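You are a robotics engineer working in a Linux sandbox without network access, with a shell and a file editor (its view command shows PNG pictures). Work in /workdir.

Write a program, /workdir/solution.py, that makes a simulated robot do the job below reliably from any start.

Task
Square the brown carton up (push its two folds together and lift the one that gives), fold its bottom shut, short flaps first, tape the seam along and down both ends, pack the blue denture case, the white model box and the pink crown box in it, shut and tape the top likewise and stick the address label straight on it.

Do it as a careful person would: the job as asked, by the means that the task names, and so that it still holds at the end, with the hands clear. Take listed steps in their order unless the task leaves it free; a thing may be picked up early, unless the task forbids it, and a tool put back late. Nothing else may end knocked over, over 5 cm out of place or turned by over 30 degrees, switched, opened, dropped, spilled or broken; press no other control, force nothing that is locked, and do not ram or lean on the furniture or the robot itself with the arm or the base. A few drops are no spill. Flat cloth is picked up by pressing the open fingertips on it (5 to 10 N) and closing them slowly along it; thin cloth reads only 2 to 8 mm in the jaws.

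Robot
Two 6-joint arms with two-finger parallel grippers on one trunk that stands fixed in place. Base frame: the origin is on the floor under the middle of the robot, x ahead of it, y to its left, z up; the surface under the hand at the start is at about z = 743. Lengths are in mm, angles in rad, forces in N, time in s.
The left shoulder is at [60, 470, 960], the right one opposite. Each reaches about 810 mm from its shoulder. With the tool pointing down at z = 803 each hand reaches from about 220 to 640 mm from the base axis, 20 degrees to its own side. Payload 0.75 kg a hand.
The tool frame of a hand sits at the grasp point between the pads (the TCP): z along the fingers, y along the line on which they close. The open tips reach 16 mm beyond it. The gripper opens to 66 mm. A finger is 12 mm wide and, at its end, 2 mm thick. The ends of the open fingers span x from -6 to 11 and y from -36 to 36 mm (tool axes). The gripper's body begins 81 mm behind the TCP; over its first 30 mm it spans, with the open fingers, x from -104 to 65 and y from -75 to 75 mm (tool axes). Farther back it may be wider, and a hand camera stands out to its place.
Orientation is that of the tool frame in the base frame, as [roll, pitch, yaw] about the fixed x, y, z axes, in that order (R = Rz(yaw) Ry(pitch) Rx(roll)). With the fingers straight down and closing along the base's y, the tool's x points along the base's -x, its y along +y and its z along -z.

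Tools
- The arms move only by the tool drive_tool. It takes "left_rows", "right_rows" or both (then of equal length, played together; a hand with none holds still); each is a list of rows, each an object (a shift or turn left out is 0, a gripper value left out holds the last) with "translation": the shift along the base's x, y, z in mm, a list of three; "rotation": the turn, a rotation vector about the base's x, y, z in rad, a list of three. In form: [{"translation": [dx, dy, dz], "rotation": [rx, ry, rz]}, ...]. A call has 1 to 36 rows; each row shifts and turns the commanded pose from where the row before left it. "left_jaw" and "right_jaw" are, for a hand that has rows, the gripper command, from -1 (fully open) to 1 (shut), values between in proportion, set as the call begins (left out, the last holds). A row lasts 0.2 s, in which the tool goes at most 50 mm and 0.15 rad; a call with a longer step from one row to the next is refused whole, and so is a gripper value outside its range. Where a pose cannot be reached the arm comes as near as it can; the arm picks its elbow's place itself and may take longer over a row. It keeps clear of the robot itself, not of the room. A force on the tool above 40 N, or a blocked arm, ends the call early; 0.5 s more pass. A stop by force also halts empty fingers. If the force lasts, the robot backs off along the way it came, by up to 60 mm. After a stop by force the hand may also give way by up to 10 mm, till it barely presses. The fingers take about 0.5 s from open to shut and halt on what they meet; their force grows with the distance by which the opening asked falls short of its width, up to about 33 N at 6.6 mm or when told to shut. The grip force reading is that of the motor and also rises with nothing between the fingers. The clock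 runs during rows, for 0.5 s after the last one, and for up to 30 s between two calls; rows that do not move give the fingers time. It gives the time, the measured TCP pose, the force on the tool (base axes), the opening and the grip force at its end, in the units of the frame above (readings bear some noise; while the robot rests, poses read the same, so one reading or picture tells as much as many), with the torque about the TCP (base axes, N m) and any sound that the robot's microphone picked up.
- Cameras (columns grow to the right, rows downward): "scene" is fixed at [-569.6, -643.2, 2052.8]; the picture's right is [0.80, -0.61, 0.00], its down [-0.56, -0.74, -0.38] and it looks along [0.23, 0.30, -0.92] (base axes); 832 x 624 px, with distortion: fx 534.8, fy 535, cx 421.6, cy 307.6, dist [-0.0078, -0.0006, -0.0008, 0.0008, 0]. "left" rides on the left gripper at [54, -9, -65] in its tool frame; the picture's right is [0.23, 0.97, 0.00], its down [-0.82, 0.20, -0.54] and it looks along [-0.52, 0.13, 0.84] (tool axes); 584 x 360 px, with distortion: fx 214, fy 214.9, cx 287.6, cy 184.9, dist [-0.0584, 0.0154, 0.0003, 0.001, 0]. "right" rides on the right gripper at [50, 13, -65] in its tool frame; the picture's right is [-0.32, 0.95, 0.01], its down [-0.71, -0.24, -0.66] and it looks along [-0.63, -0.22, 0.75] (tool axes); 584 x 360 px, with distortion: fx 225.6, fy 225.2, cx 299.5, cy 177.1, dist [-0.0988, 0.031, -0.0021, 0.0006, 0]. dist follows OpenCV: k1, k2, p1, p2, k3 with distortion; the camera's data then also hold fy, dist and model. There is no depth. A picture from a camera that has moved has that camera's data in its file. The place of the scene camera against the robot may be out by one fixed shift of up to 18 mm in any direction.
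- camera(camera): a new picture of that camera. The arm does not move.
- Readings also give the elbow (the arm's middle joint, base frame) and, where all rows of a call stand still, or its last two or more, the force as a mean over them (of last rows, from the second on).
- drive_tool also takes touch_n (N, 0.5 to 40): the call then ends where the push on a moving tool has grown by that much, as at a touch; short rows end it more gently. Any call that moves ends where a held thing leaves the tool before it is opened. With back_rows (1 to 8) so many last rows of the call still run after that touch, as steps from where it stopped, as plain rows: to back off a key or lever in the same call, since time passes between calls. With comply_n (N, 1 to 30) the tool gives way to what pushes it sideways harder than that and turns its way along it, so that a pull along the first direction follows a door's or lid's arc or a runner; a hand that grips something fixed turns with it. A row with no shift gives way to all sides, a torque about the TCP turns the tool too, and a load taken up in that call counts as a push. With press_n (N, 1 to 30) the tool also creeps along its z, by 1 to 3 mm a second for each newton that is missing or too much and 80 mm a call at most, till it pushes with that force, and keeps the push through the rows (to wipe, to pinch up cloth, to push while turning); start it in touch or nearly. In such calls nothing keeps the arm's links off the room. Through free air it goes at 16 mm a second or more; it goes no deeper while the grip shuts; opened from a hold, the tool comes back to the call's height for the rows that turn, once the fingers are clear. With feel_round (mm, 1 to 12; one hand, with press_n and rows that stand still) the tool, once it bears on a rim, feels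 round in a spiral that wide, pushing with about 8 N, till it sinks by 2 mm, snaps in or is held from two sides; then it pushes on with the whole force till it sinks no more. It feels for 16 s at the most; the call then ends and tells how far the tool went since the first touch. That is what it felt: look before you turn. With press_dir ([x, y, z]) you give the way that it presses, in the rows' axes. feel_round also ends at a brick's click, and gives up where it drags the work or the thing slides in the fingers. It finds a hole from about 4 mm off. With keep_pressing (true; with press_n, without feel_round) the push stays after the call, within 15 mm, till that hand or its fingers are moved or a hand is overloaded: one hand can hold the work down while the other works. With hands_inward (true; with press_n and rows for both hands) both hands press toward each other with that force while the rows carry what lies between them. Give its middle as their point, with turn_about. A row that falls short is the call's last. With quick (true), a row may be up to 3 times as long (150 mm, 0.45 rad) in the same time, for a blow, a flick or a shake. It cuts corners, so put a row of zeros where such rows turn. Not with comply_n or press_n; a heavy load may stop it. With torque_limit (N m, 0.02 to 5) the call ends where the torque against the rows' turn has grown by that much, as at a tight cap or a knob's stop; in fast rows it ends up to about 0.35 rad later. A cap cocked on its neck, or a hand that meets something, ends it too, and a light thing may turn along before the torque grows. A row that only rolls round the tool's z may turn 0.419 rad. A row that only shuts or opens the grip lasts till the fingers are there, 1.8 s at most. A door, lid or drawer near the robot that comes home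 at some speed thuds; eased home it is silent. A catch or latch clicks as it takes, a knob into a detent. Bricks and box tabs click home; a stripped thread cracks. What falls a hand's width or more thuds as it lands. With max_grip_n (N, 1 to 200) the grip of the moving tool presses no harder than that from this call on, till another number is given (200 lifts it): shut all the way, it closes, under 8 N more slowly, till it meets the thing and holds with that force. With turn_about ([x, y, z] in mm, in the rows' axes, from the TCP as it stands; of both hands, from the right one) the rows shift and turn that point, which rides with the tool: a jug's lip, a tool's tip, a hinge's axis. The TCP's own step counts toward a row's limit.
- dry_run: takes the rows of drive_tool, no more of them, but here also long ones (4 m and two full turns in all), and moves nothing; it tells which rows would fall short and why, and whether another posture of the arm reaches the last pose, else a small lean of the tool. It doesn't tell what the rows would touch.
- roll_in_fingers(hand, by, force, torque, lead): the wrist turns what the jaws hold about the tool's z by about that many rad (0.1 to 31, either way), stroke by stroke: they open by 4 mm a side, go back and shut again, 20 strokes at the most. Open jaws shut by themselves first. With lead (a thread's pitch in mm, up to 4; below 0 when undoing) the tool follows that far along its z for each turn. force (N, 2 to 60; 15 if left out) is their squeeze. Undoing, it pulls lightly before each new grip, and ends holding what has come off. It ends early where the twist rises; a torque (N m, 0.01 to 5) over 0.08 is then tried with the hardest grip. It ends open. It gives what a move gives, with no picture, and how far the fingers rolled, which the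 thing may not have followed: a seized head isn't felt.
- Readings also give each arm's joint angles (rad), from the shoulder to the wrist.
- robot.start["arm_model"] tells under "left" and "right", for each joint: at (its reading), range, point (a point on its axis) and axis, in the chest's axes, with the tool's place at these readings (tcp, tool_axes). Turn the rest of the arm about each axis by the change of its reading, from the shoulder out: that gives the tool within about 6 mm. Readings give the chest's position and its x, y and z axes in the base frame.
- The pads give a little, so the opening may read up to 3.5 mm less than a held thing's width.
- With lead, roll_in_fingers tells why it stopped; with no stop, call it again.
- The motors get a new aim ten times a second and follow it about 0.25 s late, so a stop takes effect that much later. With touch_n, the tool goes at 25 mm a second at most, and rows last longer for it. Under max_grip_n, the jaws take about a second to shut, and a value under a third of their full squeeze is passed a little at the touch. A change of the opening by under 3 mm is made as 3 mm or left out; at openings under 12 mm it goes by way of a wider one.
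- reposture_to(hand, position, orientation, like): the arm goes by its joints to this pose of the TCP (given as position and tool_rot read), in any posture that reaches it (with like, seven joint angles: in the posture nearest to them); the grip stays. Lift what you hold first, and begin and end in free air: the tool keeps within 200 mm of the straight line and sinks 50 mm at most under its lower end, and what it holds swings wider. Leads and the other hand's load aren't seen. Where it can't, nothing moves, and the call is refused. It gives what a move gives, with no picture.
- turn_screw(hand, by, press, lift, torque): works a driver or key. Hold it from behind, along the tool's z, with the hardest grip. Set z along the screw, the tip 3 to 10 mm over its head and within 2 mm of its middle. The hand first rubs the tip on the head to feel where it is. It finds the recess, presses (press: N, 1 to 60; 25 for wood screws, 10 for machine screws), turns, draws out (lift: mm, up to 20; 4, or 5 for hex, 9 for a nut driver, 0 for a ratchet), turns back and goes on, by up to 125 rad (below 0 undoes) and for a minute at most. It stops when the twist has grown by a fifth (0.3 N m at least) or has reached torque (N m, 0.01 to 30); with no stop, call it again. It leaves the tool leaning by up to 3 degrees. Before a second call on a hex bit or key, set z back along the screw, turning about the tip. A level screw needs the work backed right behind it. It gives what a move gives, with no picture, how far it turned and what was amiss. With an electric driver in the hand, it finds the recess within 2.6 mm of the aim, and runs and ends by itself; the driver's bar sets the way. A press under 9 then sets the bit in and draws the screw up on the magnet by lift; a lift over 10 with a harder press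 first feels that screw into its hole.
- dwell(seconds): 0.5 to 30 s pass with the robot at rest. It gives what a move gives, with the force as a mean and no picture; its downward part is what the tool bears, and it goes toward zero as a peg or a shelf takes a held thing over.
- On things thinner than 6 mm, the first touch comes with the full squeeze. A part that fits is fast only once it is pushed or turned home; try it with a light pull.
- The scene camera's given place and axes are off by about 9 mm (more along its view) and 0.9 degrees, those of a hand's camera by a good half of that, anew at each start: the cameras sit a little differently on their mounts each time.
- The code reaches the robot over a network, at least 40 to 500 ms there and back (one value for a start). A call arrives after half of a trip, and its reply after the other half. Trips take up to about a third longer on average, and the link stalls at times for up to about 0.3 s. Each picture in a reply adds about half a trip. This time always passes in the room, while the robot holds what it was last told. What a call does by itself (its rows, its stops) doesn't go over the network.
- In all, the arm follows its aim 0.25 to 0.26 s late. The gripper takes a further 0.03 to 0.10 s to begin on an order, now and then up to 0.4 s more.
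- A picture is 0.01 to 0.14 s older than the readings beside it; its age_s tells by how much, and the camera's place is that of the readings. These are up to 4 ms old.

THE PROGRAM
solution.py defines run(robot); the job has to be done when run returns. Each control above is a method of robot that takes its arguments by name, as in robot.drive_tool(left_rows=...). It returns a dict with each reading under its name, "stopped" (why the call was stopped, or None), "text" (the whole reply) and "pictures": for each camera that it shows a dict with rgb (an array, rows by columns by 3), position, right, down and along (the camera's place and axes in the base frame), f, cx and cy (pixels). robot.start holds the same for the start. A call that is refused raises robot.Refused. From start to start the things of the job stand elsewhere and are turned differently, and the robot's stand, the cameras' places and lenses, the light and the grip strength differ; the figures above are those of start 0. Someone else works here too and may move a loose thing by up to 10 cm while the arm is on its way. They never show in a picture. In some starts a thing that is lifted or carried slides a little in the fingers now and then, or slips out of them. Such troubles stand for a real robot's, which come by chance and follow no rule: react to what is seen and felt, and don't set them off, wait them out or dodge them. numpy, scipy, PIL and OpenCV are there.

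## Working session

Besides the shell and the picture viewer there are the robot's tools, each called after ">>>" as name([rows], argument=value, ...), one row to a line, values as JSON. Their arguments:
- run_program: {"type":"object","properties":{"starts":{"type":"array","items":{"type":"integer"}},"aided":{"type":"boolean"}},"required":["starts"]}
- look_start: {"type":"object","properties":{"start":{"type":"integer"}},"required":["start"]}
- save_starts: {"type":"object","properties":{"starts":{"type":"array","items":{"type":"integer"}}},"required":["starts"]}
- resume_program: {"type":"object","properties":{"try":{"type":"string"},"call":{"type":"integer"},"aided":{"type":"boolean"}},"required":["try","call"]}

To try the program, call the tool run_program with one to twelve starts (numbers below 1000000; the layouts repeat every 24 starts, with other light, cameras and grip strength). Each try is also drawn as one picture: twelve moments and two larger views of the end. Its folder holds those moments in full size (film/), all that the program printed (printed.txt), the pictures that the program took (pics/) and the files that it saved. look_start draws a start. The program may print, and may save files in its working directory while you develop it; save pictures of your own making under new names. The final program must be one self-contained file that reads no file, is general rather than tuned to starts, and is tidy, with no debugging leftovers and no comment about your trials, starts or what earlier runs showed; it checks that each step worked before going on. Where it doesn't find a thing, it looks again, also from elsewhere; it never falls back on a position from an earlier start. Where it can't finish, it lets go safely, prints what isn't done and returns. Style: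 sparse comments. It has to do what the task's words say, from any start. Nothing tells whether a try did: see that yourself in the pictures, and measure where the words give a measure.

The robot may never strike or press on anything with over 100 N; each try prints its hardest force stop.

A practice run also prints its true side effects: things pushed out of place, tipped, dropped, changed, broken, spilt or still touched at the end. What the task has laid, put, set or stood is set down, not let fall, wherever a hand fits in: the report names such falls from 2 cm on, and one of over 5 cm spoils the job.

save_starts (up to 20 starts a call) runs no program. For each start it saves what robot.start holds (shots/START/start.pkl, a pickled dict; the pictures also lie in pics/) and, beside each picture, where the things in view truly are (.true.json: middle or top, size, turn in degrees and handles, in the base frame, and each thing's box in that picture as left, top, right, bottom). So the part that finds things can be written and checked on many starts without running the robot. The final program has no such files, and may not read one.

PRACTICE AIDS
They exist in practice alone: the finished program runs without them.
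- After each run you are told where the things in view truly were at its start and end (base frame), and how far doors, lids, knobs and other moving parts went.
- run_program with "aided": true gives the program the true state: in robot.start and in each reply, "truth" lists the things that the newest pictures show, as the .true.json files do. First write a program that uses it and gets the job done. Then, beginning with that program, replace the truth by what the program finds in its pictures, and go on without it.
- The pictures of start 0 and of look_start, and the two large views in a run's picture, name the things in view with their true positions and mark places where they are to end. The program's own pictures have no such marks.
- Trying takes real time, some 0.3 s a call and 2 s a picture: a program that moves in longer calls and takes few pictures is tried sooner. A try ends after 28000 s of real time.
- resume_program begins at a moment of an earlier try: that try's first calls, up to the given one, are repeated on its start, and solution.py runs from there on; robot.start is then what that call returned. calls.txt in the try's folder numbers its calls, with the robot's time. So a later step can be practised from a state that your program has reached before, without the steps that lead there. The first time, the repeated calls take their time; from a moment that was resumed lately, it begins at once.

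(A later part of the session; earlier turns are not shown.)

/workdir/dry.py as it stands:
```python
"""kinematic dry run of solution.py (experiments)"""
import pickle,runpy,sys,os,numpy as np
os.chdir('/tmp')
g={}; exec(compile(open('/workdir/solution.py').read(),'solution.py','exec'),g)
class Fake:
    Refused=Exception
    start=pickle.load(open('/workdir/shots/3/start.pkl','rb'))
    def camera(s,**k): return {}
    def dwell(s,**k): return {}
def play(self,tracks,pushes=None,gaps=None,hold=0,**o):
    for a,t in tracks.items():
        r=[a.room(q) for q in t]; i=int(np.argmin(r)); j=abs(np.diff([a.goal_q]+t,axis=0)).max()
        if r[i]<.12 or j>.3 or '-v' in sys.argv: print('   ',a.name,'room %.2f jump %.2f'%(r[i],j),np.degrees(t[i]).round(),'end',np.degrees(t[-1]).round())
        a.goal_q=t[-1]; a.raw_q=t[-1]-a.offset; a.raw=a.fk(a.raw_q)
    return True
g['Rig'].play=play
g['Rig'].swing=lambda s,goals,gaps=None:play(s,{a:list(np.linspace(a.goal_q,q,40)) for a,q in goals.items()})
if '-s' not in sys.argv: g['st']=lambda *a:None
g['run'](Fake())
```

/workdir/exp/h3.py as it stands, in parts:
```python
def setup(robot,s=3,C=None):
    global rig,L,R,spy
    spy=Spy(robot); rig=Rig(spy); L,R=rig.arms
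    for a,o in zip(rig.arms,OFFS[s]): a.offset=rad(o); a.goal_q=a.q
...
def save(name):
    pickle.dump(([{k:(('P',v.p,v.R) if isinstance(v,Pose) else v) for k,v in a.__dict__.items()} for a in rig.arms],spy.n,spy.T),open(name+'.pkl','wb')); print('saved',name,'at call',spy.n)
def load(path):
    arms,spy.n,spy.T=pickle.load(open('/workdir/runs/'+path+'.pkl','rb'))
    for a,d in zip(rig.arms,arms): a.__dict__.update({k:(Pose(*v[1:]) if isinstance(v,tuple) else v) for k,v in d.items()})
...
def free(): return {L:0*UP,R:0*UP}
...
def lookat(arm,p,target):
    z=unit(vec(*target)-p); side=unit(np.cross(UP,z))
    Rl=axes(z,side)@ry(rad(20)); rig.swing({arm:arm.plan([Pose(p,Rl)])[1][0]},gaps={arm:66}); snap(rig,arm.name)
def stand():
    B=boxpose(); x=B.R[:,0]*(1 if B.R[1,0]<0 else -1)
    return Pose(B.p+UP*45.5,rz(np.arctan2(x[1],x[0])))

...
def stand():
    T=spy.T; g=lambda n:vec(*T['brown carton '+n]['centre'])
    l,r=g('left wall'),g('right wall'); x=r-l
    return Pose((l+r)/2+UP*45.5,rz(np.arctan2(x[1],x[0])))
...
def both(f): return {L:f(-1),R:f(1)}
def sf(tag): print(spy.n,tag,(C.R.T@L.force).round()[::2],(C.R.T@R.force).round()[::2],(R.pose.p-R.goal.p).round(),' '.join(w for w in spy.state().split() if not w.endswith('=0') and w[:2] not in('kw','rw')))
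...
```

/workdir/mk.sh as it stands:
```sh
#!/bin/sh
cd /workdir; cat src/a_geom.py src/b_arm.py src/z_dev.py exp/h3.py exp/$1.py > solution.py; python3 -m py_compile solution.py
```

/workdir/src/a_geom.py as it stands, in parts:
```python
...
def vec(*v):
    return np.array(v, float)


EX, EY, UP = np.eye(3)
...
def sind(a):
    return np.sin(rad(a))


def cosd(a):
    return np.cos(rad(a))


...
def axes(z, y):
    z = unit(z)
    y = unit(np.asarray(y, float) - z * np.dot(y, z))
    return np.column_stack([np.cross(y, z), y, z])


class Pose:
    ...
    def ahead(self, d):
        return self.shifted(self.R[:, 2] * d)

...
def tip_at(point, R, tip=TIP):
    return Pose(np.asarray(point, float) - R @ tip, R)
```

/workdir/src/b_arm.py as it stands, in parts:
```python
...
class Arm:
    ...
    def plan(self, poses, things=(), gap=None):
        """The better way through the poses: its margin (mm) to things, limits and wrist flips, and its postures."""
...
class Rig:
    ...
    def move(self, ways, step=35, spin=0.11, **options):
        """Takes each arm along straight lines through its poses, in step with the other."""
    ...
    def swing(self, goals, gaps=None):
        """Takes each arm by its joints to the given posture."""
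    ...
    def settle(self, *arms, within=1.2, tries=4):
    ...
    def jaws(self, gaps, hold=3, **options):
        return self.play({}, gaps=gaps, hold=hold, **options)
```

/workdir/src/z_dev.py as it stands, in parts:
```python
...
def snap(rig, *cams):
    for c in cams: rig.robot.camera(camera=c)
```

>>> resume_program(try="026_start3", call=77, aided=true)

```text
start 3: the program ran to its end; ended at 190 s after 19 calls; force stops 0; side effects: none; picture: runs/028_start3/film.png
truly, at the start (base frame, mm): brown carton middle [384.0, -32.0, 743.0], turned -72.0 degrees; blue denture case middle [373.0, 136.0, 761.0], turned 132.0 degrees; brown carton inside top [347.0, -44.0, 815.0], turned -72.0 degrees; white model box middle [559.0, 181.0, 765.0], turned -59.0 degrees; pink crown box middle [458.0, 172.0, 754.0], turned 147.0 degrees; address label middle [696.0, 163.0, 816.0], turned -87.0 degrees; brown carton back bottom flap middle [351.0, -190.0, 752.0], turned to 0.0 degrees (shut 90.0, open 0.0); brown carton front bottom flap middle [307.0, -57.0, 743.0], turned to 0.0 degrees (shut 90.0, open 0.0); brown carton left bottom flap middle [301.0, -28.0, 749.0], turned to 0.0 degrees (shut 90.0, open 0.0); brown carton back wall middle [428.0, -164.0, 752.0], turned to 178.0 degrees (shut 90.0, open 0.0); brown carton left wall middle [375.0, -3.0, 749.0], turned to 2.0 degrees (shut 90.0, open 0.0); brown carton right bottom flap middle [365.0, -217.0, 745.0], turned to -0.0 degrees (shut 90.0, open 0.0); brown carton left top flap middle [448.0, 21.0, 749.0], turned to 0.0 degrees (shut 90.0, open 0.0); brown carton right wall middle [438.0, -193.0, 745.0], turned to 2.0 degrees (shut 90.0, open 0.0); brown carton back top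 flap middle [506.0, -139.0, 752.0], turned to 0.0 degrees (shut 90.0, open 0.0); brown carton front top flap middle [461.0, -6.0, 743.0], turned to 0.0 degrees (shut 90.0, open 0.0)
truly, at the end (base frame, mm): brown carton middle [354.0, -83.0, 858.0], turned -82.0 degrees; blue denture case middle [381.0, 145.0, 761.0], turned 136.0 degrees; white model box middle [559.0, 181.0, 765.0], turned -59.0 degrees; pink crown box middle [458.0, 172.0, 754.0], turned 147.0 degrees; address label middle [696.0, 163.0, 816.0], turned -87.0 degrees; brown carton right bottom flap middle [436.0, -143.0, 917.0], turned to 60.9 degrees (shut 90.0, open 0.0); brown carton back bottom flap middle [496.0, -62.0, 939.0], turned to 0.7 degrees (shut 90.0, open 0.0); brown carton right wall middle [440.0, -173.0, 858.0], turned to 90.0 degrees (shut 90.0, open 0.0); brown carton front bottom flap middle [355.0, -83.0, 939.0], turned to 1.5 degrees (shut 90.0, open 0.0); brown carton left bottom flap middle [414.0, 1.0, 922.0], turned to 49.7 degrees (shut 90.0, open 0.0); brown carton back wall middle [496.0, -62.0, 858.0], turned to 90.0 degrees (shut 90.0, open 0.0); brown carton right top flap middle [440.0, -173.0, 780.0], turned to 0.2 degrees (shut 90.0, open 0.0); brown carton left wall middle [410.0, 28.0, 858.0], turned to 90.0 degrees (shut 90.0, open 0.0); brown carton front top flap middle [354.0, -83.0, 776.0], turned to -0.7 degrees (shut 90.0, open 0.0); red tape gun middle [450.0, -368.0, 770.0], turned 13.0 degrees; brown carton left top flap middle [410.0, 28.0, 780.0], turned to 0.0 degrees (shut 90.0, open 0.0)
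truly, parts that move: brown carton back bottom flap turns from 90 (shut) to 0 (open) degrees: 0 at the start, -1.4 to 4.6 on the way, 0.7 at the end; brown carton front bottom flap turns from 90 (shut) to 0 (open) degrees: 0 at the start, -1.5 to 5.6 on the way, 1.5 at the end; brown carton left bottom flap turns from 90 (shut) to 0 (open) degrees: 0 at the start, 0 to 55 on the way, 49.7 at the end; brown carton back wall turns from 90 (shut) to 0 (open) degrees: 178 at the start, 89.6 to 178 on the way, 90 at the end; brown carton left wall turns from 90 (shut) to 0 (open) degrees: 2 at the start, 2 to 90.4 on the way, 90 at the end; brown carton right bottom flap turns from 90 (shut) to 0 (open) degrees: -0 at the start, -0 to 64.1 on the way, 60.9 at the end; brown carton left top flap turns from 90 (shut) to 0 (open) degrees: 0 at the start, 0 to 0 on the way, 0 at the end; brown carton right wall turns from 90 (shut) to 0 (open) degrees: 2 at the start, 2 to 90.4 on the way, 90 at the end
82 grip [-8. -0.] [2. 0.] [-1.  0. -2.] C=[346, -86, 858] y-66 t90 lb=53 lw=87 rb=60
83 8 [-7.  2.] [-2. -2.] [-0.  1. -2.] C=[345, -86, 858] y-68 t90 fb=2 kb=3 lb=53 lw=88 rb=60
84 16 [-9.  3.] [ 1. -1.] [ 2. -2. -2.] C=[344, -86, 858] y-71 t90 fb=4 kb=4 lb=53 lw=90 rb=60
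85 25 [-11.   4.] [3. 2.] [  8. -10.   1.] C=[345, -84, 858] y-76 t90 fb=5 kb=4 lb=53 lw=90 rb=60
87 35 [-13.   8.] [5. 4.] [ 14. -13.   6.] C=[344, -84, 858] y-79 t90 fb=5 kb=4 lb=53 lw=90 rb=60
88 50 [-12.  11.] [3. 8.] [ 21. -15.  17.] C=[344, -85, 858] y-80 t90 fb=5 kb=4 lb=53 lw=90 rb=60
89 65 [-11.  19.] [ 2. 20.] [ 25. -14.  28.] C=[345, -85, 858] y-81 t90 fb=5 ft=1 kb=4 lb=54 lw=90 rb=62
90 80 [-5. 22.] [ 2. 30.] [ 28. -12.  57.] C=[355, -84, 857] y-81 t90 fb=5 ft=-7 kb=4 lb=55 lw=90 rb=64
saved a at call 90
   #91 stopped in row 5 (left hand): the held thing left the tool; the commanded pose is now the measured one
91 rel [-0.  2.] [0. 2.] [-1.  1.  0.] C=[356, -84, 859] y-81 t91 fb=4 kb=1 lb=49 lw=90 rb=60
96  [-0. -0.] [-1. -5.] [1. 1. 9.] C=[354, -83, 858] y-82 t90 fb=1 lb=49 lw=90 rb=60
saved b at call 96
```

```bash
cd /workdir
cat >> exp/h3.py <<'EOF'
def strad(S,e,s,phi,y,z,t=50,x=55,back=0):
    f=vec(0,-s*sind(phi),cosd(phi)); zz=-(e*EX*sind(t)+f*cosd(t)); xx=e*EX*cosd(t)-f*sind(t)
    return (S@tip_at(vec(e*x,s*y,z),axes(zz,np.cross(zz,xx)))).ahead(-back)
EOF
cat > exp/e17.py <<'EOF'
def run(robot):
    setup(robot); load('026_start3/a')
    S=stand(); k=1
    A=lambda e,phi,back=0:strad(S,e,k*e,phi,59+9*cosd(phi),9*sind(phi),back=back)
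    B=lambda e,phi,r,back=0:strad(S,e,k*e,phi,72-r*sind(phi),r*cosd(phi),back=back)
    rig.swing({a:a.plan([A(e,0,110),A(e,0),A(e,20),A(e,45),B(e,60,40),B(e,85,40)])[1][0] for a,e in((L,-1),(R,1))},gaps={L:18,R:18})
    rig.move(both(lambda e:A(e,0,70))); rig.settle(L,R)
    rig.move(both(lambda e:A(e,0,25)),step=12); sf('in')
    rig.move(both(lambda e:A(e,0)),step=8,pushes={L:-UP*3,R:-UP*3}); sf('down'); snap(rig,'right')
    for phi in (15,30,45):
        rig.move(both(lambda e:A(e,phi)),spin=.06); sf(phi)
    rig.move(both(lambda e:B(e,55,38)),step=6,gaps={L:9,R:9},pushes=free()); sf(55)
    for phi in (65,25,85,40):
        rig.move(both(lambda e:B(e,phi,38)),step=6,spin=.07); sf(phi)
        if phi<50: rig.jaws({L:30,R:30}); sf('open')
        if phi<30: rig.jaws({L:9,R:9})
    rig.move(both(lambda e:B(e,40,38,90)))
    lookat(L,vec(370,110,1060),(420,-70,880)); sf(''); save('b')
EOF
./mk.sh e17; python3 dry.py 2>&1| grep -i "room\|fail\|error"
```

```text
(no output)
```

>>> resume_program(try="026_start3", call=77, aided=true)

```text
start 3: the program ran to its end; ended at 200 s after 26 calls; force stops 0; side effects: none; picture: runs/029_start3/film.png
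truly, at the start (base frame, mm): brown carton middle [384.0, -32.0, 743.0], turned -72.0 degrees; blue denture case middle [373.0, 136.0, 761.0], turned 132.0 degrees; brown carton inside top [347.0, -44.0, 815.0], turned -72.0 degrees; white model box middle [559.0, 181.0, 765.0], turned -59.0 degrees; pink crown box middle [458.0, 172.0, 754.0], turned 147.0 degrees; address label middle [696.0, 163.0, 816.0], turned -87.0 degrees; brown carton back bottom flap middle [351.0, -190.0, 752.0], turned to 0.0 degrees (shut 90.0, open 0.0); brown carton front bottom flap middle [307.0, -57.0, 743.0], turned to 0.0 degrees (shut 90.0, open 0.0); brown carton left bottom flap middle [301.0, -28.0, 749.0], turned to 0.0 degrees (shut 90.0, open 0.0); brown carton back wall middle [428.0, -164.0, 752.0], turned to 178.0 degrees (shut 90.0, open 0.0); brown carton left wall middle [375.0, -3.0, 749.0], turned to 2.0 degrees (shut 90.0, open 0.0); brown carton right bottom flap middle [365.0, -217.0, 745.0], turned to -0.0 degrees (shut 90.0, open 0.0); brown carton left top flap middle [448.0, 21.0, 749.0], turned to 0.0 degrees (shut 90.0, open 0.0); brown carton right wall middle [438.0, -193.0, 745.0], turned to 2.0 degrees (shut 90.0, open 0.0); brown carton back top flap middle [506.0, -139.0, 752.0], turned to 0.0 degrees (shut 90.0, open 0.0); brown carton front top flap middle [461.0, -6.0, 743.0], turned to 0.0 degrees (shut 90.0, open 0.0)
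truly, at the end (base frame, mm): brown carton middle [346.0, -74.0, 858.0], turned -82.0 degrees; blue denture case middle [381.0, 145.0, 761.0], turned 136.0 degrees; brown carton inside top [417.0, -65.0, 897.0], turned -82.0 degrees; white model box middle [559.0, 181.0, 765.0], turned -59.0 degrees; pink crown box middle [458.0, 172.0, 754.0], turned 147.0 degrees; address label middle [696.0, 163.0, 816.0], turned -87.0 degrees; brown carton right bottom flap middle [426.0, -131.0, 908.0], turned to 76.4 degrees (shut 90.0, open 0.0); brown carton back bottom flap middle [481.0, -56.0, 938.0], turned to 12.4 degrees (shut 90.0, open 0.0); brown carton right wall middle [431.0, -166.0, 858.0], turned to 89.9 degrees (shut 90.0, open 0.0); brown carton front bottom flap middle [354.0, -73.0, 938.0], turned to 12.4 degrees (shut 90.0, open 0.0); brown carton back wall middle [489.0, -55.0, 858.0], turned to 90.1 degrees (shut 90.0, open 0.0); brown carton left bottom flap middle [408.0, 2.0, 908.0], turned to 76.3 degrees (shut 90.0, open 0.0); brown carton right top flap middle [431.0, -166.0, 780.0], turned to 0.2 degrees (shut 90.0, open 0.0); brown carton left wall middle [404.0, 36.0, 858.0], turned to 89.9 degrees (shut 90.0, open 0.0); brown carton back top flap middle [489.0, -55.0, 776.0], turned to -0.2 degrees (shut 90.0, open 0.0); brown carton front top flap middle [346.0, -74.0, 776.0], turned to 0.4 degrees (shut 90.0, open 0.0)
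truly, parts that move: brown carton back bottom flap turns from 90 (shut) to 0 (open) degrees: 0 at the start, -1.4 to 32.2 on the way, 12.4 at the end; brown carton front bottom flap turns from 90 (shut) to 0 (open) degrees: 0 at the start, -1.5 to 31.2 on the way, 12.4 at the end; brown carton left bottom flap turns from 90 (shut) to 0 (open) degrees: 0 at the start, 0 to 93.4 on the way, 76.3 at the end; brown carton back wall turns from 90 (shut) to 0 (open) degrees: 178 at the start, 87.4 to 178 on the way, 90.1 at the end; brown carton left wall turns from 90 (shut) to 0 (open) degrees: 2 at the start, 2 to 92.6 on the way, 89.9 at the end; brown carton right bottom flap turns from 90 (shut) to 0 (open) degrees: -0 at the start, -0 to 99.5 on the way, 76.4 at the end; brown carton left top flap turns from 90 (shut) to 0 (open) degrees: 0 at the start, 0 to 0 on the way, 0 at the end; brown carton right wall turns from 90 (shut) to 0 (open) degrees: 2 at the start, 2 to 92.6 on the way, 89.9 at the end
86 in [-7.  3.] [-0.  4.] [ 2. -3.  4.] C=[347, -88, 858] y-65 t90 fb=-1 kb=-1 kt=1 lb=54 lw=87 rb=62
87 down [-6.  6.] [0. 4.] [-1. -0.  1.] C=[353, -98, 858] y-64 t90 kb=-1 kt=1 lb=88 lw=91 rb=94
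89 15 [-6.  5.] [-1. -1.] [ 1. -1. -3.] C=[350, -99, 858] y-66 t90 fb=3 kb=3 lb=93 lw=92 rb=99
90 30 [-8.  5.] [-0. -0.] [ 2. -4. -3.] C=[347, -98, 858] y-70 t90 fb=10 kb=11 lb=91 lw=92 rb=97
91 45 [-9.  6.] [2. 3.] [ 4. -5.  3.] C=[350, -95, 858] y-72 t90 fb=25 kb=26 lb=88 lw=92 rb=91
   #92 stopped in row 3 (left hand): the held thing left the tool; the commanded pose is now the measured one
92 55 [-3.  0.] [0. 4.] [-0.  0. -0.] C=[346, -88, 859] y-79 t90 fb=31 kb=30 lb=88 lw=92 rb=88
   #93 stopped in row 1 (left hand): the held thing left the tool; the commanded pose is now the measured one
93 65 [-1.  1.] [1. 2.] [0. 1. 1.] C=[346, -85, 859] y-80 t90 fb=31 kb=32 lb=88 lw=92 rb=88
   #94 stopped in row 5 (right hand): the held thing left the tool; the commanded pose is now the measured one
94 25 [ 1. -0.] [-1.  0.] [-0. -0. -0.] C=[350, -84, 879] y-78 t89 fb=19 kb=18 lb=83 lw=90 rb=83
95 open [-1. -5.] [ 0. -4.] [1. 1. 3.] C=[346, -71, 858] y-83 t90 fb=13 kb=13 lb=77 lw=89 rb=77
97 85 [-10.  18.] [ 2. 21.] [19. -7. 47.] C=[355, -66, 858] y-89 t90 fb=13 kb=12 lb=75 lw=89 rb=76
98 40 [5. 4.] [ 4. 11.] [12. -3. 35.] C=[359, -69, 858] y-83 t90 fb=12 kb=12 lb=76 lw=89 rb=76
99 open [-0.  0.] [0. 3.] [ 7.  1. 19.] C=[352, -72, 858] y-80 t90 fb=12 kb=12 lb=76 lw=89 rb=76
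103  [-1. -1.] [ 0. -2.] [ 2.  1. 11.] C=[346, -74, 858] y-82 t90 fb=12 kb=12 lb=76 lw=89 rb=76
saved b at call 103
```

```bash
cd /workdir; ls; ls runs | tail -20
```

```text
__pycache__
an1.py
an2.py
an3.py
dry.py
exp
lay.py
mk.sh
mont.py
ortho.py
pics
plot.py
runs
shots
solution.py
src
start0
v
010_start3
011_start3
012_start3
013_start3
014_start3
015_start3
016_start3
017_start3
018_start3
019_start3
020_start3
021_start3
022_start3
023_start3
024_start3
025_start3
026_start3
027_start3
028_start3
029_start3
```

```bash
cd /workdir; cat src/a_geom.py src/b_arm.py src/z_dev.py
```

```text
import itertools

import cv2
import numpy as np
from scipy import ndimage, sparse
from scipy.optimize import least_squares
from scipy.sparse.csgraph import connected_components
from scipy.spatial.distance import cdist
from scipy.spatial.transform import Rotation

rad, deg, norm = np.radians, np.degrees, np.linalg.norm


class Failed(Exception):
    """A step did not work out."""


# ---------------------------------------------------------------- geometry

def vec(*v):
    return np.array(v, float)


EX, EY, UP = np.eye(3)


def unit(v):
    v = np.asarray(v, float)
    return v / norm(v, axis=-1, keepdims=True)


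def sind(a):
    return np.sin(rad(a))


def cosd(a):
    return np.cos(rad(a))


def wrap(a, period=2 * np.pi):
    return (a + period / 2) % period - period / 2


def rx(a):
    c, s = np.cos(a), np.sin(a)
    return np.array([[1, 0, 0], [0, c, -s], [0, s, c]])


def ry(a):
    c, s = np.cos(a), np.sin(a)
    return np.array([[c, 0, s], [0, 1, 0], [-s, 0, c]])


def rz(a):
    c, s = np.cos(a), np.sin(a)
    return np.array([[c, -s, 0], [s, c, 0], [0, 0, 1]])


def turn(v):
    return cv2.Rodrigues(np.asarray(v, float))[0]


def turn_of(R):
    return Rotation.from_matrix(R).as_rotvec()


def axes(z, y):
    z = unit(z)
    y = unit(np.asarray(y, float) - z * np.dot(y, z))
    return np.column_stack([np.cross(y, z), y, z])


class Pose:
    def __init__(self, p=(0, 0, 0), R=None):
        self.p = np.array(p, float)
        self.R = np.eye(3) if R is None else R

    def __matmul__(self, other):
        if isinstance(other, Pose):
            return Pose(self.p + self.R @ other.p, self.R @ other.R)
        return np.asarray(other, float) @ self.R.T + self.p

    def inv(self):
        return Pose(-self.R.T @ self.p, self.R.T)

    def shifted(self, d):
        return Pose(self.p + d, self.R)

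    def ahead(self, d):
        return self.shifted(self.R[:, 2] * d)

    def toward(self, other, t):
        return Pose(self.p + t * (other.p - self.p), turn(t * turn_of(other.R @ self.R.T)) @ self.R)

    @property
    def yaw(self):
        return np.arctan2(self.R[1, 0], self.R[0, 0])


class Block:
    def __init__(self, pose, size):
        self.pose, self.size = pose, np.array(size, float)

    def distance(self, points):
        d = abs((points - self.pose.p) @ self.pose.R) - self.size / 2
        return norm(np.maximum(d, 0), axis=-1) + np.minimum(d.max(-1), 0)


def clearance(balls, things):
    """The least gap between balls (rows of x, y, z, radius) and blocks or other balls."""
    balls = np.reshape(balls, (-1, 4))
    gaps = [t.distance(balls[:, :3]) if isinstance(t, Block) else (cdist(balls[:, :3], t[:, :3]) - t[:, 3]).min(1)
            for t in things]
    return min([(g - balls[:, 3]).min() for g in gaps], default=999)


def carried(pose, balls):
    return np.column_stack([pose @ balls[:, :3], balls[:, 3]])


TIP = vec(2.5, 0, 16)


def tip_at(point, R, tip=TIP):
    return Pose(np.asarray(point, float) - R @ tip, R)


# ---------------------------------------------------------------- arms

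UPPER, FORE, HAND, KINK = 305.85, 300.0, 199.7, 0.196
Q_MIN = vec(-3.05, -1.81, 0.25, -3.05, -1.83, -3.05)
Q_MAX = vec(3.05, 1.22, 3.1, 3.05, 2.19, 3.05)
FRICTION = rad([0.2, 0.65, 0.48, 0.15, 0.12, 0.3])
STIFFNESS = vec(55, 265, 227, 100, 150, 15) * 1000
OPEN = 66.0
FINGER = vec((3, 2, 11, 5), (3, 5, 0, 8), (3, 9, -17, 12), (3, 15, -40, 18), (3, 21, -68, 23))
PALM = vec((0, 30, -100, 23), (0, -30, -100, 23), (0, 0, -105, 28), (0, 0, -150, 34), (0, 0, -200, 38),
           (48, 0, -72, 22), (-80, 0, -112, 27), (-50, 0, -118, 22))


class Arm:
    """One arm. Poses and joints are true ones: the readings plus the calibrated joint offsets."""

    def __init__(self, name, reading):
        self.name = name
        self.side = 1 if name == 'left' else -1
        self.shoulder = vec(60, 470 * self.side, 960)
        self.signs = vec(-self.side, 1, 1, -self.side, 1, -self.side)
        self.offset = np.zeros(6)
        self.gap, self.load = OPEN, np.zeros((0, 4))
        self.read(reading)
        self.restart()
        self.aim = self.fk(self.q - self.sag(self.q))

    def chain(self, q):
        base = rz(q[0])
        elbow = self.shoulder + (base @ ry(q[1] + KINK))[:, 2] * UPPER
        fore = base @ ry(q[1] + q[2]) @ rz(q[3])
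        wrist = elbow + fore[:, 2] * FORE
        R = fore @ ry(q[4]) @ rz(q[5])
        points = np.array([self.shoulder, self.shoulder, elbow, wrist, wrist, wrist])
        hinges = np.array([UP, base[:, 1], base[:, 1], fore[:, 2], fore[:, 1], R[:, 2]])
        return Pose(wrist + R[:, 2] * HAND, R), points, hinges

    def fk(self, q):
        return self.chain(q)[0]

    def ik(self, pose, near=None):
        w = pose.p - pose.R[:, 2] * HAND - self.shoulder
        c = (w @ w - UPPER ** 2 - FORE ** 2) / (2 * UPPER * FORE)
        bend = np.arccos(np.clip(c, -1, 1)) - max(c - 1, 0)
        lean = np.arctan2(np.hypot(w[0], w[1]), w[2]) - np.arctan2(FORE * np.sin(bend), UPPER + FORE * np.cos(bend))
        waist = np.arctan2(w[1], w[0])
        M = (rz(waist) @ ry(lean + bend)).T @ pose.R
        both = [vec(waist, lean - KINK, bend + KINK, np.arctan2(s * M[1, 2], s * M[0, 2]),
                    s * np.arccos(np.clip(M[2, 2], -1, 1)), np.arctan2(s * M[2, 1], -s * M[2, 0])) for s in (1, -1)]
        if near is None:
            return both
        return min((near + wrap(q - near) for q in both), key=lambda q: norm(q - near))

    def room(self, q):
        """The least distance of a joint from its limit."""
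        return min((q - self.offset - Q_MIN).min(), (Q_MAX - q + self.offset).min())

    def balls(self, q, gap=None):
        pose, points, _ = self.chain(q)
        finger = FINGER + vec(0, (self.gap if gap is None else gap) / 2, 0, 0)
        links = np.vstack([np.linspace(points[1], points[2], 5), np.linspace(points[2], points[3], 8)])
        return np.vstack([carried(pose, np.vstack([finger, finger * vec(1, -1, 1, 1), PALM, self.load])),
                          np.column_stack([links, np.full(len(links), 36)])])

    def plan(self, poses, things=(), gap=None):
        """The better way through the poses: its margin (mm) to things, limits and wrist flips, and its postures."""
        found = []
        for q in self.ik(poses[0]):
            track = [q]
            for pose in poses[1:]:
                track.append(self.ik(pose, track[-1]))
            flips = [abs(b - a)[3] - 2.5 * norm(turn_of(v.R @ u.R.T)) - norm(v.p - u.p) / 150
                     for a, b, u, v in zip(track, track[1:], poses, poses[1:])]
            margin = min(100 * min(map(self.room, track)), 40 - 60 * max(flips, default=0))
            found.append((min(margin, 25) - norm(q - self.goal_q), margin, track))
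        _, margin, track = max(found, key=lambda f: f[0])
        if margin > 0 and things:
            margin = min(margin, clearance([self.balls(q, gap) for q in track], things))
        elif margin <= 0:
            margin -= 100
        return margin, track

    def sag(self, q):
        pose, points, hinges = self.chain(q)
        hand = pose.R[:, 2] - 0.12 * pose.R[:, 0]
        fore = hand + hinges[3]
        levers = np.array([hand, fore + 2.4 * unit(points[2] - points[1]), fore, hand, hand, hand])
        return rad(vec(0, 0.42, 0.42, 0.47, 0.2, 0.6)) * (np.cross(UP, levers) * hinges).sum(1)

    def give(self, q, force):
        pose, points, hinges = self.chain(q)
        return np.cross(hinges, pose.p - points) @ force / STIFFNESS

    def read(self, reading):
        get = lambda key: np.array(reading[f'{self.name}_{key}'], float)
        self.raw = Pose(get('position'), Rotation.from_euler('xyz', get('tool_rot')).as_matrix())
        self.raw_q = np.delete(get('joint angles'), 2) * self.signs
        self.force, self.width = get('wrist_force'), float(get('grip_width'))

    @property
    def q(self):
        return self.raw_q + self.offset

    @property
    def pose(self):
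        return self.fk(self.q) @ self.fk(self.raw_q).inv() @ self.raw

    @property
    def tip(self):
        return self.pose @ TIP

    @property
    def goal(self):
        return self.fk(self.goal_q)

    def restart(self):
        self.aim, self.goal_q = self.raw, self.q
        self.way, self.trim, self.push = np.zeros(6), np.zeros(6), np.zeros(3)

    def want(self, q, push):
        """The command that brings the joints to q, with allowance for sag, friction and the wanted push."""
        step = q - self.goal_q
        self.way = np.clip(self.way + (step + self.give(q, push - self.push)) / rad(0.15), -1, 1)
        self.trim *= np.exp(-norm(step[:3]) / 0.6)
        self.goal_q, self.push = q, push
        return np.clip(q - self.offset - self.sag(q) + self.way * FRICTION + self.trim + self.give(q, push), Q_MIN, Q_MAX)

    def row(self, q, push):
        aim = self.fk(self.want(q, push))
        shift, spin = aim.p - self.aim.p, turn_of(aim.R @ self.aim.R.T)
        part = min(1, 49.5 / max(norm(shift), 1e-9), 0.148 / max(norm(spin), 1e-9))
        self.aim = self.aim.toward(aim, part)
        return {'translation': (shift * part).tolist(), 'rotation': (spin * part).tolist()}

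    def correct(self):
        miss = self.goal_q - self.q
        far = abs(miss) > rad(vec(0.07, 0.07, 0.1, 0.15, 0.15, 0.4))
        way = np.where(far, np.sign(miss), self.way)
        self.trim += np.where(far, np.clip(miss, -0.05, 0.05), 0) - 0.15 * (way - self.way) * FRICTION
        self.way = way


class Rig:
    """Moves the two arms."""

    def __init__(self, robot):
        self.robot = robot
        self.left, self.right = self.arms = [Arm(name, robot.start) for name in ('left', 'right')]
        self.stopped = None

    def play(self, tracks, pushes=None, gaps=None, hold=0, **options):
        """Runs the arms along lists of joint positions. Tells whether they got through."""
        pushes, gaps = pushes or {}, gaps or {}
        arms = [a for a in self.arms if a in tracks or a in gaps or a in pushes]
        moving = max([len(t) for t in tracks.values()] + [1])
        for arm, gap in gaps.items():
            arm.gap = gap
            options[arm.name + '_jaw'] = float(np.clip(1 - 2 * gap / OPEN, -1, 1))
        before = {a: a.push for a in arms}
        for first in range(0, moving + hold, 36):
            for arm in arms:
                track = tracks.get(arm) or [arm.goal_q]
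                change = pushes.get(arm, before[arm]) - before[arm]
                options[arm.name + '_rows'] = [
                    arm.row(track[min(i, len(track) - 1)], before[arm] + change * min(1, (i + 1) / min(3, moving + hold)))
                    for i in range(first, min(first + 36, moving + hold))]
            if not self.note(self.robot.drive_tool(**options), arms):
                return False
        return True

    def note(self, reply, moved):
        self.stopped = reply['stopped'] or ('out of reach' if 'out of reach' in reply['text'] else None)
        for arm in self.arms:
            arm.read(reply)
        if self.stopped:
            for arm in moved:
                arm.restart()
        return not self.stopped

    def move(self, ways, step=35, spin=0.11, **options):
        """Takes each arm along straight lines through its poses, in step with the other."""
        ways = {a: [a.goal] + (w if isinstance(w, list) else [w]) for a, w in ways.items()}
        tracks = {a: [] for a in ways}
        for leg in range(1, max(len(w) for w in ways.values())):
            ends = {a: w[leg - 1:leg + 1] for a, w in ways.items() if leg < len(w)}
            rows = int(np.ceil(max(max(norm(b.p - a.p) / step, norm(turn_of(b.R @ a.R.T)) / spin, 0.5)
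                                   for a, b in ends.values())))
            for (arm, (a, b)), i in itertools.product(ends.items(), range(rows)):
                q = arm.ik(a.toward(b, (i + 1) / rows), (tracks[arm] or [arm.goal_q])[-1])
                if arm.room(q) < -0.02:
                    raise Failed(f'the {arm.name} arm does not reach {b.p.round()}')
                tracks[arm].append(q)
        return self.play(tracks, **options)

    def swing(self, goals, gaps=None):
        """Takes each arm by its joints to the given posture."""
        for arm, q in goals.items():
            want = arm.want(q, np.zeros(3))
            aim = arm.fk(want)
            reply = self.robot.reposture_to(hand=arm.name, position=aim.p.tolist(),
                                            orientation=Rotation.from_matrix(aim.R).as_euler('xyz').tolist(),
                                            like=np.insert(want * arm.signs, 2, 0).tolist())
            arm.aim = aim
            self.note(reply, [arm])
        if gaps:
            self.jaws(gaps)

    def settle(self, *arms, within=1.2, tries=4):
        for _ in range(tries):
            off = [a for a in arms if norm(a.pose.p - a.goal.p) > within
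                   or norm(turn_of(a.pose.R @ a.goal.R.T)) > 0.01 * within]
            if not off:
                break
            for arm in off:
                arm.correct()
            self.play({a: [a.goal_q] for a in off})

    def jaws(self, gaps, hold=3, **options):
        return self.play({}, gaps=gaps, hold=hold, **options)


import pickle, time, base64, zlib, os
np.set_printoptions(precision=1, suppress=True, linewidth=170)
OFFS = {3: ([-0.42, -0.2, 0.0, -0.45, -1.33, -0.8], [0.1, -0.17, -0.13, -1.88, 1.36, 3.17]),
        0: ([-0.33, -0.18, 0.12, 0.15, -0.05, -1.27], [-1.19, -0.42, 0.68, 2.67, 0.5, 4.0]),
        9: ([-0.04, 0.38, -0.03, 1.55, 0.82, 0.11], [0.86, 0.52, -0.33, -1.09, -0.92, 0.99])}
class Spy:
    def __init__(s, robot, n=0, T=None):
        s.r = robot; s.start = robot.start; s.Refused = robot.Refused; s.n = n; s.T = T or {}; s.now = {}; s.log = []; s.shots = []
        s.note(robot.start); s.last = robot.start
    def note(s, o):
        if o.get('truth') is not None:
            s.now = {t['name']: t for t in o['truth']}; s.T.update(s.now)
    def __getattr__(s, name):
        if name.startswith('__'): raise AttributeError(name)
        def f(**kw):
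            s.n += 1
            o = getattr(s.r, name)(**kw); s.note(o)
            if name in ('drive_tool', 'reposture_to'):
                s.last = o
                extra = [l for l in o['text'].split('\n') if not l.startswith(('left_', 'right_', 'left joints', 'right joints', 'chest', 'time', 'stops so far'))]
                if extra: print('   #%d' % s.n, ' | '.join(extra)[:260])
            return o
        return f
    def state(s):
        out = []
        for n, t in s.now.items():
            if 'carton' in n and 'leaflet' not in n and 'inside' not in n and t.get('size', [0])[0] < 250:
                n = ''.join('k' if w == 'back' else w[0] for w in n.split()[2:] if w != 'flap') or 'C'
                out.append('%s=%d' % (n, t['now']) if 'now' in t else '%s=%s y%d t%d' % (n, [int(v) for v in t['centre']], t['yaw'], t['tilt']))
        return ' '.join(sorted(out))
def show(rig, tag='', *arms):
    print('#%d' % rig.robot.n, tag, *['%s tip%s err%s F%s w%.1f' % (a.name[0], a.tip, a.pose.p - a.goal.p, a.force.round(), a.width) for a in arms], '|', rig.robot.state())
def snap(rig, *cams):
    for c in cams: rig.robot.camera(camera=c)
```

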